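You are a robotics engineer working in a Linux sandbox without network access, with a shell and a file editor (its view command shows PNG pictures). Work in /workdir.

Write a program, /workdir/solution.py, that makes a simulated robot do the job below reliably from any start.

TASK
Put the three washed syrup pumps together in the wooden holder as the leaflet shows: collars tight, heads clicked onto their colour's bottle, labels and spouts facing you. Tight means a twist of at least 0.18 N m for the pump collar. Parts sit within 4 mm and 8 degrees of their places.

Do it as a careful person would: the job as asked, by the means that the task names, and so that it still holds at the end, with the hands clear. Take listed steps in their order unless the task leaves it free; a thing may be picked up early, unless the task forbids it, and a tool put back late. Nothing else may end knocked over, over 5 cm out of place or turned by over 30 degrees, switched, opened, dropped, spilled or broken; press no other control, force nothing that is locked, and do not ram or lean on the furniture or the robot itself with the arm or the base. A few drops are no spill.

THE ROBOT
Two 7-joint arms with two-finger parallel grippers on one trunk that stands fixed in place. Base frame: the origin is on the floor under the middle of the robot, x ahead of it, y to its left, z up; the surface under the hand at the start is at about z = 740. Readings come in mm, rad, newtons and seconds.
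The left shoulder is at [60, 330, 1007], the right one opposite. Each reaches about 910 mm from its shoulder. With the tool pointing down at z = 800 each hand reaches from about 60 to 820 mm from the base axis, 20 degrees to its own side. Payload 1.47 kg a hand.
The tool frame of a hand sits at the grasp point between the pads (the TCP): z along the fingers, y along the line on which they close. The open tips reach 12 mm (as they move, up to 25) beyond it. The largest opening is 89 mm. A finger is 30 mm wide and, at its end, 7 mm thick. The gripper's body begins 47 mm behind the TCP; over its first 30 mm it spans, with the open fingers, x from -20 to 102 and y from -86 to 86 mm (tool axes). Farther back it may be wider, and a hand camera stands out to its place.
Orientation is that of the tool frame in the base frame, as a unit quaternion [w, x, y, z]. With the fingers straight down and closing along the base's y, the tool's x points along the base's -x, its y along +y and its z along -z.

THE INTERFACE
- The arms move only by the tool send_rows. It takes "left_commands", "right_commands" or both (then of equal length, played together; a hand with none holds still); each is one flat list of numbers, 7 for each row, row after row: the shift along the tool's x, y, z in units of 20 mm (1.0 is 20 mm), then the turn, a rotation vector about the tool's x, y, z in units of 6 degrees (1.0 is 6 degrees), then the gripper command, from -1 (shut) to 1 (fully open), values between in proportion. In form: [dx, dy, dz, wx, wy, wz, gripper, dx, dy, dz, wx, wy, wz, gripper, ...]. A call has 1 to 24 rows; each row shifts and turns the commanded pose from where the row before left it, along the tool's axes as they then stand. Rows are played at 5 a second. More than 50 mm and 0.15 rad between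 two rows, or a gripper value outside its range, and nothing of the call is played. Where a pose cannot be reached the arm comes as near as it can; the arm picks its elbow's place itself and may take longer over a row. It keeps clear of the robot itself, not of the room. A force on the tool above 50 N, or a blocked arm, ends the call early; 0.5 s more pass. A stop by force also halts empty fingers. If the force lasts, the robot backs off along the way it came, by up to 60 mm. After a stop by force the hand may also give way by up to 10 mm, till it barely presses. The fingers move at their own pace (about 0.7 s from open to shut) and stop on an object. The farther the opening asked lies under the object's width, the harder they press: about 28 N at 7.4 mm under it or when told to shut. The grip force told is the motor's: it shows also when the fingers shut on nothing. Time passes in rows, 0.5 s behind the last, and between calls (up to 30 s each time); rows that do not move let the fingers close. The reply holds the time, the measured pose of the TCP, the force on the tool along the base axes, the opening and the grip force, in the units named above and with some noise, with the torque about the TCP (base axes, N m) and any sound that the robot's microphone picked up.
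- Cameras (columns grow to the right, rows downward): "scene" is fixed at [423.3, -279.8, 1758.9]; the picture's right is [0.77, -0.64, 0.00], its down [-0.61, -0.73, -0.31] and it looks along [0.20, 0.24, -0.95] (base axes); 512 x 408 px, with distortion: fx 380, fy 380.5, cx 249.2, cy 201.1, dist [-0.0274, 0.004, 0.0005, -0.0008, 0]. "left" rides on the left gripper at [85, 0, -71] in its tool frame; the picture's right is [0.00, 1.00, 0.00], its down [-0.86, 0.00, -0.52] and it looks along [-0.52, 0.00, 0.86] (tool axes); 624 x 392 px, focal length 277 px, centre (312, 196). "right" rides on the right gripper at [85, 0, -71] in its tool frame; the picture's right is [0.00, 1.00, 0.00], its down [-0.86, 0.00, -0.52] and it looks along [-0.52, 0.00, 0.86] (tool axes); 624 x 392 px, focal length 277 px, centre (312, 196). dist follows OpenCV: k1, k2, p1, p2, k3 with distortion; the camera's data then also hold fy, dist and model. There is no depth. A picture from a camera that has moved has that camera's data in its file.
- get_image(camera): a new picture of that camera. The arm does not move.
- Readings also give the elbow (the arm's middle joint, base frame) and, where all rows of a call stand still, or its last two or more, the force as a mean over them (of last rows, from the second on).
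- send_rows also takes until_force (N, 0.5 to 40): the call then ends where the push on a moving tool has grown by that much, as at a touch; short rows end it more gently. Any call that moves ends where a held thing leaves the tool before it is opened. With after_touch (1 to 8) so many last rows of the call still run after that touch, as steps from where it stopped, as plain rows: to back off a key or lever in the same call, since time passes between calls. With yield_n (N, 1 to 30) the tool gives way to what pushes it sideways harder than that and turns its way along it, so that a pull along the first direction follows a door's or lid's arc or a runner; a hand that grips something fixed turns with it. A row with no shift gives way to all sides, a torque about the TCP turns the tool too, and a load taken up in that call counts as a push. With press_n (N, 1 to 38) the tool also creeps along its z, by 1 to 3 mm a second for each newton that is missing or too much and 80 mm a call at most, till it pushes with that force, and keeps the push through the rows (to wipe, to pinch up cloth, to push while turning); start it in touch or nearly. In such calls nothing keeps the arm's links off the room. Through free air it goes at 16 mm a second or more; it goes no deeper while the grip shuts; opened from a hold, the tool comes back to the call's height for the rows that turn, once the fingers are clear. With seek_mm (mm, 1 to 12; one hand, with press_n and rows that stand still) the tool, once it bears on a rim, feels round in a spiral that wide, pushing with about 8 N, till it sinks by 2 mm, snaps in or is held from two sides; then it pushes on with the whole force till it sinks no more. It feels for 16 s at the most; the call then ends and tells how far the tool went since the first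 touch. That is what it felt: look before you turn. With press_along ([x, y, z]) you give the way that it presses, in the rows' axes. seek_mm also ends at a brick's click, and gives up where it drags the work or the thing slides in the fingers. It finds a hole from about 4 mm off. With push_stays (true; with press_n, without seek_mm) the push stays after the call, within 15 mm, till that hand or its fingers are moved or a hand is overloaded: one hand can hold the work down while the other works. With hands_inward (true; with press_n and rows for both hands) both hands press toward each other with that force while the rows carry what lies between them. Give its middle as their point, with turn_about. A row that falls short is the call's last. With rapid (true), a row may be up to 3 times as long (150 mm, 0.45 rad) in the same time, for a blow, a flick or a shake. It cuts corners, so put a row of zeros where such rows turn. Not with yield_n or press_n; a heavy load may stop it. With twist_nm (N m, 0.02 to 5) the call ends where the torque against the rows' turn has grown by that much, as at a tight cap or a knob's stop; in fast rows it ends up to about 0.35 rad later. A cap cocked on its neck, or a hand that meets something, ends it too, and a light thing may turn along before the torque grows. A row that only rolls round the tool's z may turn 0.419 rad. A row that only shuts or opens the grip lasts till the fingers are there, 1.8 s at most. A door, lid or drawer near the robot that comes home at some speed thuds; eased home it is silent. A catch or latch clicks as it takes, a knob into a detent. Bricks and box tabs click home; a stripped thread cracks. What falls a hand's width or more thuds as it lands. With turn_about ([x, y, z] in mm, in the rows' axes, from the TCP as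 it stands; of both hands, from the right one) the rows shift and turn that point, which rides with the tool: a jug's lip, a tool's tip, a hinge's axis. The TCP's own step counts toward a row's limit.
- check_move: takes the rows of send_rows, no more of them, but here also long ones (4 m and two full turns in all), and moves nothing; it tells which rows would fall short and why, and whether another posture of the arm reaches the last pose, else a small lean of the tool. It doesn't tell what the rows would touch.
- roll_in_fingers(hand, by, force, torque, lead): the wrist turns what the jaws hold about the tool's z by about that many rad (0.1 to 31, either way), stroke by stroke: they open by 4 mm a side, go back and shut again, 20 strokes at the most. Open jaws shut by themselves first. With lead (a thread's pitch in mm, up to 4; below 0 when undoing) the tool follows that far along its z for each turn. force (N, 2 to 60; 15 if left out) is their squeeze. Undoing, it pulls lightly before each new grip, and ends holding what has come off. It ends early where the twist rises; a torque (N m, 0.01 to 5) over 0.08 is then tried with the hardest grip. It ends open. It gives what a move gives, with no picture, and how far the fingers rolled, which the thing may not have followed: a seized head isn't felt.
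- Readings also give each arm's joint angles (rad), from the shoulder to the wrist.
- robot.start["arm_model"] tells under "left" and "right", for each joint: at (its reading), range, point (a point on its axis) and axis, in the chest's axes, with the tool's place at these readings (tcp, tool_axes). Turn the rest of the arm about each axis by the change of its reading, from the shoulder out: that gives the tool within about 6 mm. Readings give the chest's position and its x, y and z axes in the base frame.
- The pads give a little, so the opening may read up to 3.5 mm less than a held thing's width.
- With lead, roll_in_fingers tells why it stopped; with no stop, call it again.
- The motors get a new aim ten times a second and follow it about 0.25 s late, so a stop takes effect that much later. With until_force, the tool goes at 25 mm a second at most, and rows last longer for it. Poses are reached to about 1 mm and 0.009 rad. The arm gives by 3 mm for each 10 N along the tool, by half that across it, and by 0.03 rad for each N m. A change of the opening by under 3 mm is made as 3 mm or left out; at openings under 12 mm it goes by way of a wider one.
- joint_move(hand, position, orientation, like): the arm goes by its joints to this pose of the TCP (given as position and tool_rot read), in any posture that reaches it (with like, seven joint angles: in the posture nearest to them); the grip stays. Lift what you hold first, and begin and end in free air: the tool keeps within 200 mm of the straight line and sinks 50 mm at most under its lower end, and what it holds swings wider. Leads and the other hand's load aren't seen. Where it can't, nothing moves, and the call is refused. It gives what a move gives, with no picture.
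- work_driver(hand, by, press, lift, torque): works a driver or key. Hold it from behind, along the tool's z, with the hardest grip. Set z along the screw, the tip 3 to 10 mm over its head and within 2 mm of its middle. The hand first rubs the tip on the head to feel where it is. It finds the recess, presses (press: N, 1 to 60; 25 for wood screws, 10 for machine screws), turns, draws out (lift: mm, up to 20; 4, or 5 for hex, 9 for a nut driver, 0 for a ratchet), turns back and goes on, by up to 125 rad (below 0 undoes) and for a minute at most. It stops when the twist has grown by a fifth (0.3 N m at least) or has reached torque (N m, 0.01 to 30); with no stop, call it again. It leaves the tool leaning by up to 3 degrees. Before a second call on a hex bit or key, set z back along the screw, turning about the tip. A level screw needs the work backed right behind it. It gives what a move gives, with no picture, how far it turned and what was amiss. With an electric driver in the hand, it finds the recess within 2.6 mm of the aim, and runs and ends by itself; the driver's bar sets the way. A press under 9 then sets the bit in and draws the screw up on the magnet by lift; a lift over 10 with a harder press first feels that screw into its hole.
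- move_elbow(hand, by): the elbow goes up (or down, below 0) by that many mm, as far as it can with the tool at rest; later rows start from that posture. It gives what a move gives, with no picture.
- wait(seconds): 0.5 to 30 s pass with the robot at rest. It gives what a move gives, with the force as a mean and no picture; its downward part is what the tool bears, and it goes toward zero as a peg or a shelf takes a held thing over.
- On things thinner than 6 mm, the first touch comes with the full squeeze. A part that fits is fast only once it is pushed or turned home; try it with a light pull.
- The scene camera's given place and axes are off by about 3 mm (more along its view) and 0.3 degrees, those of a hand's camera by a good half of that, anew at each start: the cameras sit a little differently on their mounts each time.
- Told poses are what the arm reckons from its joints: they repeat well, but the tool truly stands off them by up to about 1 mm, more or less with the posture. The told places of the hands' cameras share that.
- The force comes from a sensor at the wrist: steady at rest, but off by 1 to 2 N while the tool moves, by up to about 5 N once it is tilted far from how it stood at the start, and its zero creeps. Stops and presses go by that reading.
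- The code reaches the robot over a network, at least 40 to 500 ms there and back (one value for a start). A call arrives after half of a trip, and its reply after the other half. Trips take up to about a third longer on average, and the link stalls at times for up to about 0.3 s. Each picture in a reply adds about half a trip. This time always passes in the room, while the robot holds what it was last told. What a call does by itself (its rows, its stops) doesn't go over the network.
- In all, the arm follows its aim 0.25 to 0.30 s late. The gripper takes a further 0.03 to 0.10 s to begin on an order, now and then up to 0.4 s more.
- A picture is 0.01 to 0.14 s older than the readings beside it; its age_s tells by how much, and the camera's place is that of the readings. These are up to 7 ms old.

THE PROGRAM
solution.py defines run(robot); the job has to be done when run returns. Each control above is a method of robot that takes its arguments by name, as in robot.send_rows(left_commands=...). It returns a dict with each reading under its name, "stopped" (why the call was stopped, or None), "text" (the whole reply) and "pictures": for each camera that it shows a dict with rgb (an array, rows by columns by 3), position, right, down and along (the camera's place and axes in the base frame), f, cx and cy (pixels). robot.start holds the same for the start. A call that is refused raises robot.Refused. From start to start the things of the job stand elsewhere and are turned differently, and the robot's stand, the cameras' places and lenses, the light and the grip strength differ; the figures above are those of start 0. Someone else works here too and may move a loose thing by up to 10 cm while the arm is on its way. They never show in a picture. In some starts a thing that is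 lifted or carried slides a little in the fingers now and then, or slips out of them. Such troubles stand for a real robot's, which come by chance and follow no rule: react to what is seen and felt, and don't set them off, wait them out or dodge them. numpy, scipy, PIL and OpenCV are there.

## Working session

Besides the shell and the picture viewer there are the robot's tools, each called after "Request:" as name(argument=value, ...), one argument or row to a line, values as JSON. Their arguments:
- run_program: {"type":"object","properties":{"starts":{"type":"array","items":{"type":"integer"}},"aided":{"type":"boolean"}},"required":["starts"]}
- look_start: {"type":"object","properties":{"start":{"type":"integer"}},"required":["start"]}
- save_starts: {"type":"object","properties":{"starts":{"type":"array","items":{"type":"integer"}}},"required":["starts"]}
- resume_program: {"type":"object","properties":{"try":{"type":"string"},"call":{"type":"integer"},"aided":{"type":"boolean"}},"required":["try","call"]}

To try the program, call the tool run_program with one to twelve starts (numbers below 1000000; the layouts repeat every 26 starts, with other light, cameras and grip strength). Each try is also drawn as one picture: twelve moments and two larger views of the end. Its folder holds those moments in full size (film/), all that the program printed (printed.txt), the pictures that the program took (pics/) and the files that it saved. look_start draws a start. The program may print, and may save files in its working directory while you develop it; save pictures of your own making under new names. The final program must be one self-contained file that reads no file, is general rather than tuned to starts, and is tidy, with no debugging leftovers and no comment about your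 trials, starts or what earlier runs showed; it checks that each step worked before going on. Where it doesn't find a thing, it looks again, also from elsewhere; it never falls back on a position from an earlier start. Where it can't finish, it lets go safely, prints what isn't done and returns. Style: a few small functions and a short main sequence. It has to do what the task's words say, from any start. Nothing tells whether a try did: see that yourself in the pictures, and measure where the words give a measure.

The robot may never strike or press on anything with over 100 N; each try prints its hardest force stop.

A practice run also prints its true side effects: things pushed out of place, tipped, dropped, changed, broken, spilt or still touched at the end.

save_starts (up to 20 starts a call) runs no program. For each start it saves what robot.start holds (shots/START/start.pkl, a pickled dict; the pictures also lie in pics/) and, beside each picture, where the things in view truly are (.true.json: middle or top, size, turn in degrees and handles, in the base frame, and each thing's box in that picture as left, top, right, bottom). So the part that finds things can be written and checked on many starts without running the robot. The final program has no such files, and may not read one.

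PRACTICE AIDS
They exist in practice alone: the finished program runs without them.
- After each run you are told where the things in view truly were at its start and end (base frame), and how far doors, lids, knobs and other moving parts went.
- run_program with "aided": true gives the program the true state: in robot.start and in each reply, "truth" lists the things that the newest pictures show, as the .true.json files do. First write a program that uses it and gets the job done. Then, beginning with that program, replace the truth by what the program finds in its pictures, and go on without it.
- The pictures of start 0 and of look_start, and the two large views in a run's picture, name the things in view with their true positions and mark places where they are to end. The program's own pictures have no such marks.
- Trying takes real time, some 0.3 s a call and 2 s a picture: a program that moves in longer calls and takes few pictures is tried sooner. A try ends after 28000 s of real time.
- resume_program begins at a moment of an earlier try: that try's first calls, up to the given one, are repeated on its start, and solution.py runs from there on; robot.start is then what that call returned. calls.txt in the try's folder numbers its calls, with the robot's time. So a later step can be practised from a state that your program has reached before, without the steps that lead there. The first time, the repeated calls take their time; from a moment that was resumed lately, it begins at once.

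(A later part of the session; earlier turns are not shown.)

View /workdir/v/a.png

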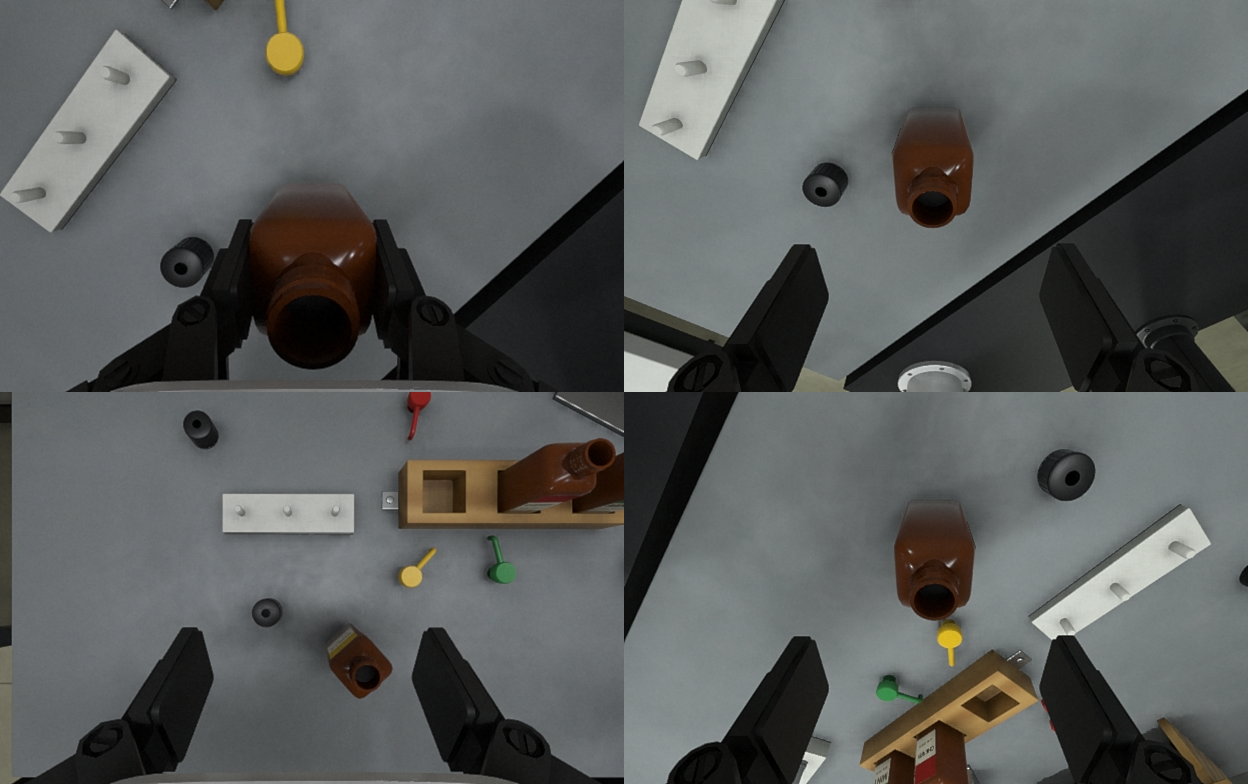

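Request:
run_program(
  starts=[555,556,557,558,559,560,561,562,563,564,565,566],
)

```text
start 555: the program ran to its end; ended at 1474 s after 640 calls; force stops 0; side effects: none; picture: runs/069_start555/film.png
truly, at the start (base frame, mm): vanilla pump bottle middle [676.0, -169.0, 803.0], turned 16.0 degrees; pump barrel middle [694.0, -271.0, 816.0], turned -69.0 degrees; pump piston middle [472.0, -351.0, 776.0], turned -81.0 degrees; cherry pump bottle middle [700.0, -57.0, 803.0], turned 30.0 degrees; pump barrel middle [712.0, -317.0, 816.0], turned -69.0 degrees; pump piston middle [479.0, -401.0, 776.0], turned -81.0 degrees; mint pump bottle middle [658.0, 223.0, 803.0], turned 107.0 degrees; pump barrel middle [730.0, -364.0, 816.0], turned -69.0 degrees; pump piston middle [487.0, -450.0, 776.0], turned -81.0 degrees; pump collar middle [850.0, 185.0, 753.0], turned 102.0 degrees; yellow pump head middle [475.0, -149.0, 752.0], turned -54.0 degrees; pump collar middle [622.0, -47.0, 753.0], turned 63.0 degrees; red pump head middle [416.0, 21.0, 754.0], turned 85.0 degrees; pump collar middle [451.0, 272.0, 753.0], turned -111.0 degrees; green pump head middle [444.0, -53.0, 752.0], turned 123.0 degrees; peg board middle [458.0, 103.0, 756.0], turned -113.0 degrees
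truly, at the end (base frame, mm): vanilla pump bottle middle [550.0, -60.0, 807.0], turned -89.0 degrees; cherry pump bottle middle [550.0, -150.0, 807.0], turned -90.0 degrees; mint pump bottle middle [550.0, -240.0, 807.0], turned -90.0 degrees; pump piston middle [550.0, -60.0, 881.0], turned -3.0 degrees; pump collar middle [550.0, -150.0, 868.0], turned -25.0 degrees; yellow pump head middle [532.0, -60.0, 914.0], turned -90.0 degrees; pump collar middle [550.0, -240.0, 868.0], turned 71.0 degrees; red pump head middle [532.0, -151.0, 914.0], turned -87.0 degrees; pump collar middle [550.0, -60.0, 868.0], turned -156.0 degrees; green pump head middle [532.0, -240.0, 914.0], turned -91.0 degrees; piston holder middle [479.0, -401.0, 752.0], turned -81.0 degrees
Setback: the collar slipped out of the fingers.

start 556: the program ran to its end; ended at 1239 s after 529 calls; force stops 0; side effects: none; picture: runs/069_start556/film.png
truly, at the start (base frame, mm): vanilla pump bottle middle [453.0, -66.0, 803.0], turned 89.0 degrees; pump barrel middle [782.0, -316.0, 816.0], turned -108.0 degrees; pump piston middle [505.0, -435.0, 776.0], turned -57.0 degrees; cherry pump bottle middle [812.0, -164.0, 803.0], turned 126.0 degrees; pump barrel middle [766.0, -364.0, 816.0], turned -108.0 degrees; pump piston middle [532.0, -477.0, 776.0], turned -57.0 degrees; mint pump bottle middle [509.0, -163.0, 803.0], turned 172.0 degrees; pump barrel middle [750.0, -411.0, 816.0], turned -108.0 degrees; pump piston middle [560.0, -519.0, 776.0], turned -57.0 degrees; pump collar middle [763.0, 183.0, 753.0], turned -110.0 degrees; yellow pump head middle [670.0, -43.0, 752.0], turned 80.0 degrees; pump collar middle [769.0, -46.0, 753.0], turned -36.0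 degrees; red pump head middle [536.0, -67.0, 752.0], turned 17.0 degrees; pump collar middle [442.0, 207.0, 753.0], turned 125.0 degrees; green pump head middle [709.0, -147.0, 752.0], turned 11.0 degrees; peg board middle [580.0, 80.0, 756.0], turned -90.0 degrees
truly, at the end (base frame, mm): vanilla pump bottle middle [601.0, -109.0, 807.0], turned -90.0 degrees; cherry pump bottle middle [600.0, -200.0, 807.0], turned -90.0 degrees; mint pump bottle middle [600.0, -290.0, 807.0], turned -89.0 degrees; pump collar middle [600.0, -200.0, 868.0], turned -160.0 degrees; yellow pump head middle [583.0, -109.0, 913.0], turned -90.0 degrees; pump collar middle [600.0, -290.0, 868.0], turned -85.0 degrees; red pump head middle [582.0, -200.0, 914.0], turned -90.0 degrees; pump collar middle [601.0, -109.0, 868.0], turned 81.0 degrees; green pump head middle [582.0, -290.0, 914.0], turned -90.0 degrees; piston holder middle [532.0, -477.0, 752.0], turned -57.0 degrees

start 557: the program ran to its end; ended at 1325 s after 595 calls; force stops 0; side effects: none; picture: runs/069_start557/film.png
truly, at the start (base frame, mm): vanilla pump bottle middle [729.0, -222.0, 803.0], turned 98.0 degrees; pump barrel middle [726.0, -312.0, 816.0], turned -83.0 degrees; pump piston middle [581.0, -466.0, 776.0], turned -118.0 degrees; cherry pump bottle middle [664.0, -66.0, 803.0], turned 122.0 degrees; pump barrel middle [732.0, -361.0, 816.0], turned -83.0 degrees; pump piston middle [558.0, -510.0, 776.0], turned -118.0 degrees; mint pump bottle middle [815.0, -141.0, 803.0], turned 133.0 degrees; pump barrel middle [738.0, -411.0, 816.0], turned -83.0 degrees; pump piston middle [534.0, -554.0, 776.0], turned -118.0 degrees; pump collar middle [721.0, 38.0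, 753.0], turned -106.0 degrees; yellow pump head middle [476.0, -180.0, 752.0], turned 2.0 degrees; pump collar middle [690.0, 128.0, 753.0], turned 107.0 degrees; red pump head middle [523.0, -55.0, 764.0], turned 21.0 degrees; pump collar middle [831.0, 54.0, 753.0], turned -16.0 degrees; green pump head middle [719.0, -158.0, 752.0], turned 81.0 degrees; peg board middle [485.0, -3.0, 756.0], turned -69.0 degrees
truly, at the end (base frame, mm): vanilla pump bottle middle [600.0, -160.0, 807.0], turned -89.0 degrees; cherry pump bottle middle [600.0, -250.0, 807.0], turned -89.0 degrees; mint pump bottle middle [601.0, -339.0, 807.0], turned -90.0 degrees; pump collar middle [600.0, -250.0, 868.0], turned -174.0 degrees; yellow pump head middle [582.0, -159.0, 914.0], turned -91.0 degrees; pump collar middle [600.0, -160.0, 868.0], turned 39.0 degrees; red pump head middle [582.0, -249.0, 914.0], turned -93.0 degrees; pump collar middle [601.0, -339.0, 868.0], turned -39.0 degrees; green pump head middle [583.0, -339.0, 913.0], turned -92.0 degrees; piston holder middle [558.0, -510.0, 752.0], turned -118.0 degrees

start 558: the program ran to its end; ended at 1167 s after 555 calls; force stops 0; side effects: none; picture: runs/069_start558/film.png
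truly, at the start (base frame, mm): vanilla pump bottle middle [741.0, -100.0, 803.0], turned 69.0 degrees; pump barrel middle [682.0, -303.0, 816.0], turned -79.0 degrees; pump piston middle [476.0, -384.0, 776.0], turned -57.0 degrees; cherry pump bottle middle [654.0, -211.0, 803.0], turned -53.0 degrees; pump barrel middle [692.0, -353.0, 816.0], turned -79.0 degrees; pump piston middle [503.0, -426.0, 776.0], turned -57.0 degrees; mint pump bottle middle [614.0, 21.0, 803.0], turned 20.0 degrees; pump barrel middle [702.0, -402.0, 816.0], turned -79.0 degrees; pump piston middle [530.0, -468.0, 776.0], turned -57.0 degrees; pump collar middle [735.0, -10.0, 753.0], turned 98.0 degrees; yellow pump head middle [448.0, -47.0, 752.0], turned -57.0 degrees; pump collar middle [733.0, 60.0, 753.0], turned -48.0 degrees; red pump head middle [685.0, 247.0, 752.0], turned -87.0 degrees; pump collar middle [611.0, 100.0, 753.0], turned -119.0 degrees; green pump head middle [778.0, 197.0, 752.0], turned -91.0 degrees; peg board middle [530.0, 80.0, 756.0], turned -90.0 degrees
truly, at the end (base frame, mm): vanilla pump bottle middle [550.0, -110.0, 807.0], turned -90.0 degrees; cherry pump bottle middle [550.0, -200.0, 807.0], turned -89.0 degrees; mint pump bottle middle [550.0, -290.0, 807.0], turned -89.0 degrees; pump collar middle [550.0, -200.0, 868.0], turned 54.0 degrees; yellow pump head middle [532.0, -110.0, 914.0], turned -90.0 degrees; pump collar middle [550.0, -290.0, 868.0], turned -131.0 degrees; red pump head middle [531.0, -200.0, 913.0], turned -89.0 degrees; pump collar middle [550.0, -110.0, 868.0], turned 168.0 degrees; green pump head middle [532.0, -290.0, 914.0], turned -88.0 degrees; piston holder middle [503.0, -426.0, 752.0], turned -57.0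 degrees

start 559: the program ran to its end; ended at 1176 s after 547 calls; force stops 0; side effects: none; picture: runs/069_start559/film.png
truly, at the start (base frame, mm): vanilla pump bottle middle [512.0, 232.0, 803.0], turned -55.0 degrees; pump barrel middle [707.0, -301.0, 816.0], turned -77.0 degrees; pump piston middle [552.0, -442.0, 776.0], turned -63.0 degrees; cherry pump bottle middle [705.0, -51.0, 803.0], turned 54.0 degrees; pump barrel middle [719.0, -350.0, 816.0], turned -77.0 degrees; pump piston middle [575.0, -487.0, 776.0], turned -63.0 degrees; mint pump bottle middle [388.0, -145.0, 803.0], turned -161.0 degrees; pump barrel middle [730.0, -399.0, 816.0], turned -77.0 degrees; pump piston middle [597.0, -531.0, 776.0], turned -63.0 degrees; pump collar middle [629.0, -194.0, 753.0], turned 156.0 degrees; yellow pump head middle [685.0, 116.0, 752.0], turned 167.0 degrees; pump collar middle [620.0, -25.0, 753.0], turned -58.0 degrees; red pump head middle [632.0, 229.0, 752.0], turned 42.0 degrees; pump collar middle [422.0, 107.0, 753.0], turned -77.0 degrees; green pump head middle [805.0, 145.0, 752.0], turned 138.0 degrees; peg board middle [530.0, 80.0, 756.0], turned -90.0 degrees
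truly, at the end (base frame, mm): vanilla pump bottle middle [550.0, -110.0, 807.0], turned -89.0 degrees; cherry pump bottle middle [550.0, -200.0, 807.0], turned -89.0 degrees; mint pump bottle middle [551.0, -290.0, 807.0], turned -90.0 degrees; pump collar middle [551.0, -290.0, 868.0], turned 110.0 degrees; yellow pump head middle [532.0, -110.0, 914.0], turned -90.0 degrees; pump collar middle [550.0, -110.0, 868.0], turned -58.0 degrees; red pump head middle [532.0, -200.0, 913.0], turned -90.0 degrees; pump collar middle [550.0, -200.0, 868.0], turned -129.0 degrees; green pump head middle [530.0, -291.0, 913.0], turned -89.0 degrees; piston holder middle [575.0, -487.0, 752.0], turned -63.0 degrees

start 560: the program ran to its end; ended at 1383 s after 572 calls; force stops 0; side effects: none; picture: runs/069_start560/film.png
truly, at the start (base frame, mm): vanilla pump bottle middle [619.0, -40.0, 803.0], turned -12.0 degrees; pump barrel middle [687.0, -228.0, 816.0], turned -93.0 degrees; pump piston middle [479.0, -306.0, 776.0], turned -119.0 degrees; cherry pump bottle middle [728.0, 320.0, 803.0], turned -136.0 degrees; pump barrel middle [684.0, -278.0, 816.0], turned -93.0 degrees; pump piston middle [455.0, -349.0, 776.0], turned -119.0 degrees; mint pump bottle middle [416.0, -136.0, 803.0], turned 45.0 degrees; pump barrel middle [681.0, -328.0, 816.0], turned -93.0 degrees; pump piston middle [430.0, -393.0, 776.0], turned -119.0 degrees; pump collar middle [709.0, -46.0, 753.0], turned -153.0 degrees; yellow pump head middle [464.0, -52.0, 752.0], turned 104.0 degrees; pump collar middle [545.0, 192.0, 753.0], turned -127.0 degrees; red pump head middle [439.0, 173.0, 764.0], turned 49.0 degrees; pump collar middle [733.0, 18.0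, 753.0], turned -19.0 degrees; green pump head middle [797.0, 214.0, 752.0], turned 165.0 degrees; peg board middle [434.0, 217.0, 756.0], turned -114.0 degrees
truly, at the end (base frame, mm): vanilla pump bottle middle [550.0, -10.0, 807.0], turned -90.0 degrees; pump piston middle [550.0, -10.0, 881.0], turned -102.0 degrees; cherry pump bottle middle [550.0, -100.0, 807.0], turned -89.0 degrees; pump piston middle [550.0, -100.0, 881.0], turned -99.0 degrees; mint pump bottle middle [550.0, -190.0, 807.0], turned -89.0 degrees; pump collar middle [550.0, -100.0, 868.0], turned 164.0 degrees; yellow pump head middle [532.0, -10.0, 914.0], turned -88.0 degrees; pump collar middle [550.0, -10.0, 868.0], turned -178.0 degrees; red pump head middle [533.0, -101.0, 914.0], turned -88.0 degrees; pump collar middle [550.0, -190.0, 868.0], turned -66.0 degrees; green pump head middle [532.0, -191.0, 914.0], turned -88.0 degrees; piston holder middle [455.0, -349.0, 752.0], turned -119.0 degrees

start 561: the program ran to its end; ended at 1258 s after 579 calls; force stops 0; side effects: none; picture: runs/069_start561/film.png
truly, at the start (base frame, mm): vanilla pump bottle middle [794.0, 59.0, 803.0], turned -81.0 degrees; pump barrel middle [720.0, -328.0, 816.0], turned -120.0 degrees; pump piston middle [516.0, -456.0, 776.0], turned -106.0 degrees; cherry pump bottle middle [564.0, 270.0, 803.0], turned -157.0 degrees; pump barrel middle [695.0, -371.0, 816.0], turned -120.0 degrees; pump piston middle [502.0, -504.0, 776.0], turned -106.0 degrees; mint pump bottle middle [684.0, 124.0, 803.0], turned 43.0 degrees; pump barrel middle [669.0, -414.0, 816.0], turned -120.0 degrees; pump piston middle [488.0, -552.0, 776.0], turned -106.0 degrees; pump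 collar middle [469.0, -252.0, 753.0], turned 79.0 degrees; yellow pump head middle [731.0, -164.0, 752.0], turned 161.0 degrees; pump collar middle [657.0, -111.0, 753.0], turned -170.0 degrees; red pump head middle [809.0, 165.0, 752.0], turned 51.0 degrees; pump collar middle [446.0, -112.0, 753.0], turned -53.0 degrees; green pump head middle [559.0, 103.0, 754.0], turned -108.0 degrees; peg board middle [519.0, 84.0, 756.0], turned -97.0 degrees
truly, at the end (base frame, mm): vanilla pump bottle middle [549.0, -110.0, 807.0], turned -90.0 degrees; cherry pump bottle middle [550.0, -200.0, 807.0], turned -90.0 degrees; mint pump bottle middle [550.0, -290.0, 807.0], turned -89.0 degrees; pump collar middle [550.0, -290.0, 868.0], turned -88.0 degrees; yellow pump head middle [532.0, -110.0, 914.0], turned -90.0 degrees; pump collar middle [549.0, -110.0, 868.0], turned 179.0 degrees; red pump head middle [532.0, -200.0, 914.0], turned -89.0 degrees; pump collar middle [550.0, -200.0, 868.0], turned -103.0 degrees; green pump head middle [532.0, -290.0, 914.0], turned -90.0 degrees; piston holder middle [502.0, -504.0, 752.0], turned -106.0 degrees
Setback: the head is not where it was.

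start 562: the program ran to its end; ended at 1378 s after 549 calls; force stops 0; side effects: none; picture: runs/069_start562/film.png
truly, at the start (base frame, mm): vanilla pump bottle middle [748.0, -126.0, 803.0], turned 59.0 degrees; pump barrel middle [737.0, -304.0, 816.0], turned -103.0 degrees; pump piston middle [624.0, -392.0, 776.0], turned -96.0 degrees; cherry pump bottle middle [631.0, -59.0, 803.0], turned -166.0 degrees; pump barrel middle [726.0, -353.0, 816.0], turned -103.0 degrees; pump piston middle [619.0, -441.0, 776.0], turned -96.0 degrees; mint pump bottle middle [410.0, -176.0, 803.0], turned -165.0 degrees; pump barrel middle [715.0, -402.0, 816.0], turned -103.0 degrees; pump piston middle [614.0, -491.0, 776.0], turned -96.0 degrees; pump collar middle [742.0, 266.0, 753.0], turned 120.0 degrees; yellow pump head middle [643.0, -147.0, 752.0], turned 133.0 degrees; pump collar middle [446.0, 216.0, 753.0], turned -3.0 degrees; red pump head middle [658.0, 48.0, 752.0], turned -134.0 degrees; pump collar middle [410.0, 61.0, 753.0], turned 7.0 degrees; green pump head middle [754.0, 38.0, 752.0], turned 80.0 degrees; peg board middle [530.0, 80.0, 756.0], turned -90.0 degrees
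truly, at the end (base frame, mm): vanilla pump bottle middle [550.0, -110.0, 807.0], turned -89.0 degrees; cherry pump bottle middle [550.0, -200.0, 807.0], turned -89.0 degrees; mint pump bottle middle [551.0, -291.0, 807.0], turned -90.0 degrees; pump collar middle [551.0, -291.0, 868.0], turned 36.0 degrees; yellow pump head middle [532.0, -110.0, 914.0], turned -90.0 degrees; pump collar middle [550.0, -110.0, 868.0], turned -50.0 degrees; red pump head middle [532.0, -200.0, 914.0], turned -88.0 degrees; pump collar middle [550.0, -200.0, 868.0], turned -41.0 degrees; green pump head middle [533.0, -291.0, 914.0], turned -90.0 degrees

start 563: the program ran to its end; ended at 1459 s after 680 calls; force stops 0; side effects: none; picture: runs/069_start563/film.png
truly, at the start (base frame, mm): vanilla pump bottle middle [882.0, 92.0, 803.0], turned 170.0 degrees; pump barrel middle [754.0, -329.0, 816.0], turned -91.0 degrees; pump piston middle [548.0, -432.0, 776.0], turned -117.0 degrees; cherry pump bottle middle [769.0, 176.0, 803.0], turned 72.0 degrees; pump barrel middle [753.0, -379.0, 816.0], turned -91.0 degrees; pump piston middle [526.0, -477.0, 776.0], turned -117.0 degrees; mint pump bottle middle [751.0, -219.0, 803.0], turned -137.0 degrees; pump barrel middle [751.0, -429.0, 816.0], turned -91.0 degrees; pump piston middle [503.0, -522.0, 776.0], turned -117.0 degrees; pump collar middle [663.0, -345.0, 753.0], turned -19.0 degrees; yellow pump head middle [582.0, 46.0, 754.0], turned 73.0 degrees; pump collar middle [757.0, -56.0, 753.0], turned 97.0 degrees; red pump head middle [566.0, 138.0, 752.0], turned -6.0 degrees; pump collar middle [731.0, 292.0, 753.0], turned -112.0 degrees; green pump head middle [481.0, -29.0, 752.0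], turned 172.0 degrees; peg board middle [602.0, 62.0, 756.0], turned -81.0 degrees
truly, at the end (base frame, mm): vanilla pump bottle middle [600.0, -110.0, 807.0], turned -89.0 degrees; cherry pump bottle middle [600.0, -200.0, 807.0], turned -89.0 degrees; mint pump bottle middle [600.0, -291.0, 807.0], turned -90.0 degrees; pump collar middle [600.0, -110.0, 868.0], turned -151.0 degrees; yellow pump head middle [582.0, -110.0, 914.0], turned -91.0 degrees; pump collar middle [600.0, -291.0, 868.0], turned 67.0 degrees; red pump head middle [582.0, -199.0, 914.0], turned -91.0 degrees; pump collar middle [600.0, -200.0, 868.0], turned -178.0 degrees; green pump head middle [581.0, -290.0, 913.0], turned -90.0 degrees; piston holder middle [526.0, -477.0, 752.0], turned -117.0 degrees
Setback: the collar is not where it was.

start 564: the program ran to its end; ended at 1269 s after 581 calls; force stops 0; side effects: none; picture: runs/069_start564/film.png
truly, at the start (base frame, mm): vanilla pump bottle middle [637.0, 272.0, 803.0], turned 123.0 degrees; pump barrel middle [652.0, -305.0, 816.0], turned -79.0 degrees; pump piston middle [552.0, -459.0, 776.0], turned -107.0 degrees; cherry pump bottle middle [727.0, 17.0, 803.0], turned -104.0 degrees; pump barrel middle [661.0, -354.0, 816.0], turned -79.0 degrees; pump piston middle [538.0, -507.0, 776.0], turned -107.0 degrees; mint pump bottle middle [857.0, 86.0, 803.0], turned -74.0 degrees; pump barrel middle [670.0, -403.0, 816.0], turned -79.0 degrees; pump piston middle [524.0, -555.0, 776.0], turned -107.0 degrees; pump collar middle [686.0, -176.0, 753.0], turned -10.0 degrees; yellow pump head middle [559.0, 207.0, 752.0], turned -1.0 degrees; pump collar middle [652.0, -65.0, 753.0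], turned 131.0 degrees; red pump head middle [479.0, 159.0, 752.0], turned -13.0 degrees; pump collar middle [348.0, -135.0, 753.0], turned 151.0 degrees; green pump head middle [475.0, -87.0, 752.0], turned -61.0 degrees; peg board middle [530.0, 80.0, 756.0], turned -90.0 degrees
truly, at the end (base frame, mm): vanilla pump bottle middle [550.0, -110.0, 807.0], turned -89.0 degrees; cherry pump bottle middle [551.0, -200.0, 807.0], turned -90.0 degrees; mint pump bottle middle [550.0, -290.0, 807.0], turned -89.0 degrees; pump collar middle [550.0, -290.0, 868.0], turned -62.0 degrees; yellow pump head middle [532.0, -110.0, 914.0], turned -89.0 degrees; pump collar middle [551.0, -200.0, 868.0], turned 100.0 degrees; red pump head middle [532.0, -200.0, 914.0], turned -89.0 degrees; pump collar middle [550.0, -110.0, 868.0], turned 121.0 degrees; green pump head middle [533.0, -290.0, 914.0], turned -90.0 degrees; piston holder middle [538.0, -507.0, 752.0], turned -107.0 degrees

start 565: the program ran to its end; ended at 1373 s after 604 calls; force stops 0; side effects: none; picture: runs/069_start565/film.png
truly, at the start (base frame, mm): vanilla pump bottle middle [711.0, 218.0, 803.0], turned 150.0 degrees; pump barrel middle [670.0, -306.0, 816.0], turned -79.0 degrees; pump piston middle [416.0, -444.0, 776.0], turned -62.0 degrees; cherry pump bottle middle [618.0, -63.0, 803.0], turned -97.0 degrees; pump barrel middle [679.0, -355.0, 816.0], turned -79.0 degrees; pump piston middle [440.0, -488.0, 776.0], turned -62.0 degrees; mint pump bottle middle [338.0, -65.0, 803.0], turned -110.0 degrees; pump barrel middle [689.0, -404.0, 816.0], turned -79.0 degrees; pump piston middle [464.0, -532.0, 776.0], turned -62.0 degrees; pump collar middle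 [846.0, 188.0, 753.0], turned 110.0 degrees; yellow pump head middle [467.0, -176.0, 752.0], turned 94.0 degrees; pump collar middle [697.0, -221.0, 753.0], turned 53.0 degrees; red pump head middle [690.0, -61.0, 752.0], turned 177.0 degrees; pump collar middle [709.0, 50.0, 753.0], turned 80.0 degrees; green pump head middle [588.0, 29.0, 764.0], turned 80.0 degrees; peg board middle [557.0, 76.0, 756.0], turned -91.0 degrees
truly, at the end (base frame, mm): vanilla pump bottle middle [551.0, -110.0, 807.0], turned -90.0 degrees; cherry pump bottle middle [550.0, -200.0, 807.0], turned -89.0 degrees; mint pump bottle middle [550.0, -290.0, 807.0], turned -89.0 degrees; pump collar middle [550.0, -290.0, 868.0], turned 42.0 degrees; yellow pump head middle [532.0, -109.0, 914.0], turned -91.0 degrees; pump collar middle [550.0, -200.0, 868.0], turned 107.0 degrees; red pump head middle [532.0, -200.0, 914.0], turned -89.0 degrees; pump collar middle [551.0, -110.0, 868.0], turned 56.0 degrees; green pump head middle [532.0, -291.0, 914.0], turned -89.0 degrees; piston holder middle [440.0, -488.0, 752.0], turned -62.0 degrees

start 566: the program ran to its end; ended at 1634 s after 737 calls; force stops 0; side effects: none; picture: runs/069_start566/film.png
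truly, at the start (base frame, mm): vanilla pump bottle middle [331.0, 121.0, 803.0], turned 81.0 degrees; pump barrel middle [679.0, -139.0, 816.0], turned -92.0 degrees; pump piston middle [405.0, -284.0, 776.0], turned -60.0 degrees; cherry pump bottle middle [691.0, 96.0, 803.0], turned 89.0 degrees; pump barrel middle [677.0, -189.0, 816.0], turned -92.0 degrees; pump piston middle [429.0, -327.0, 776.0], turned -60.0 degrees; mint pump bottle middle [451.0, 173.0, 803.0], turned -70.0 degrees; pump barrel middle [676.0, -239.0, 816.0], turned -92.0 degrees; pump piston middle [454.0, -371.0, 776.0], turned -60.0 degrees; pump collar middle [769.0, 268.0, 753.0], turned -111.0 degrees; yellow pump head middle [720.0, -28.0, 752.0], turned 93.0 degrees; pump collar middle [451.0, 65.0, 753.0], turned 171.0 degrees; red pump head middle [549.0, 409.0, 752.0], turned -165.0 degrees; pump collar middle [622.0, 142.0, 753.0], turned -127.0 degrees; green pump head middle [781.0, 198.0, 752.0], turned 95.0 degrees; drying stand middle [677.0, -189.0, 805.0], turned -92.0 degrees
truly, at the end (base frame, mm): vanilla pump bottle middle [550.0, 40.0, 807.0], turned -89.0 degrees; cherry pump bottle middle [550.0, -50.0, 807.0], turned -89.0 degrees; mint pump bottle middle [550.0, -140.0, 807.0], turned -89.0 degrees; pump collar middle [550.0, -140.0, 868.0], turned 61.0 degrees; yellow pump head middle [532.0, 40.0, 914.0], turned -89.0 degrees; pump collar middle [550.0, 40.0, 868.0], turned 161.0 degrees; red pump head middle [532.0, -50.0, 914.0], turned -90.0 degrees; pump collar middle [550.0, -50.0, 868.0], turned -176.0 degrees; green pump head middle [532.0, -140.0, 914.0], turned -90.0 degrees; piston holder middle [429.0, -327.0, 752.0], turned -60.0 degrees
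Setback: the collar slipped out of the fingers.
Setback: the head is not where it was.
```

```bash
cd /workdir && cmp solution.py runs/069_start566/solution.py && cmp solution.py runs/068_start541/solution.py && echo same; cat runs/06[89]_*/printed.txt | sort | uniq -c; grep -l slipped runs/06[89]_*/printed.txt | wc -l
```

```text
same
      1 Setback: the bottle is not where it was.
      4 Setback: the bottle slipped out of the fingers.
      1 Setback: the collar is not where it was.
      3 Setback: the collar slipped out of the fingers.
      2 Setback: the head is not where it was.
      1 Setback: the head slipped out of the fingers.
      1 Setback: the right hand met something on its way down.
5
```

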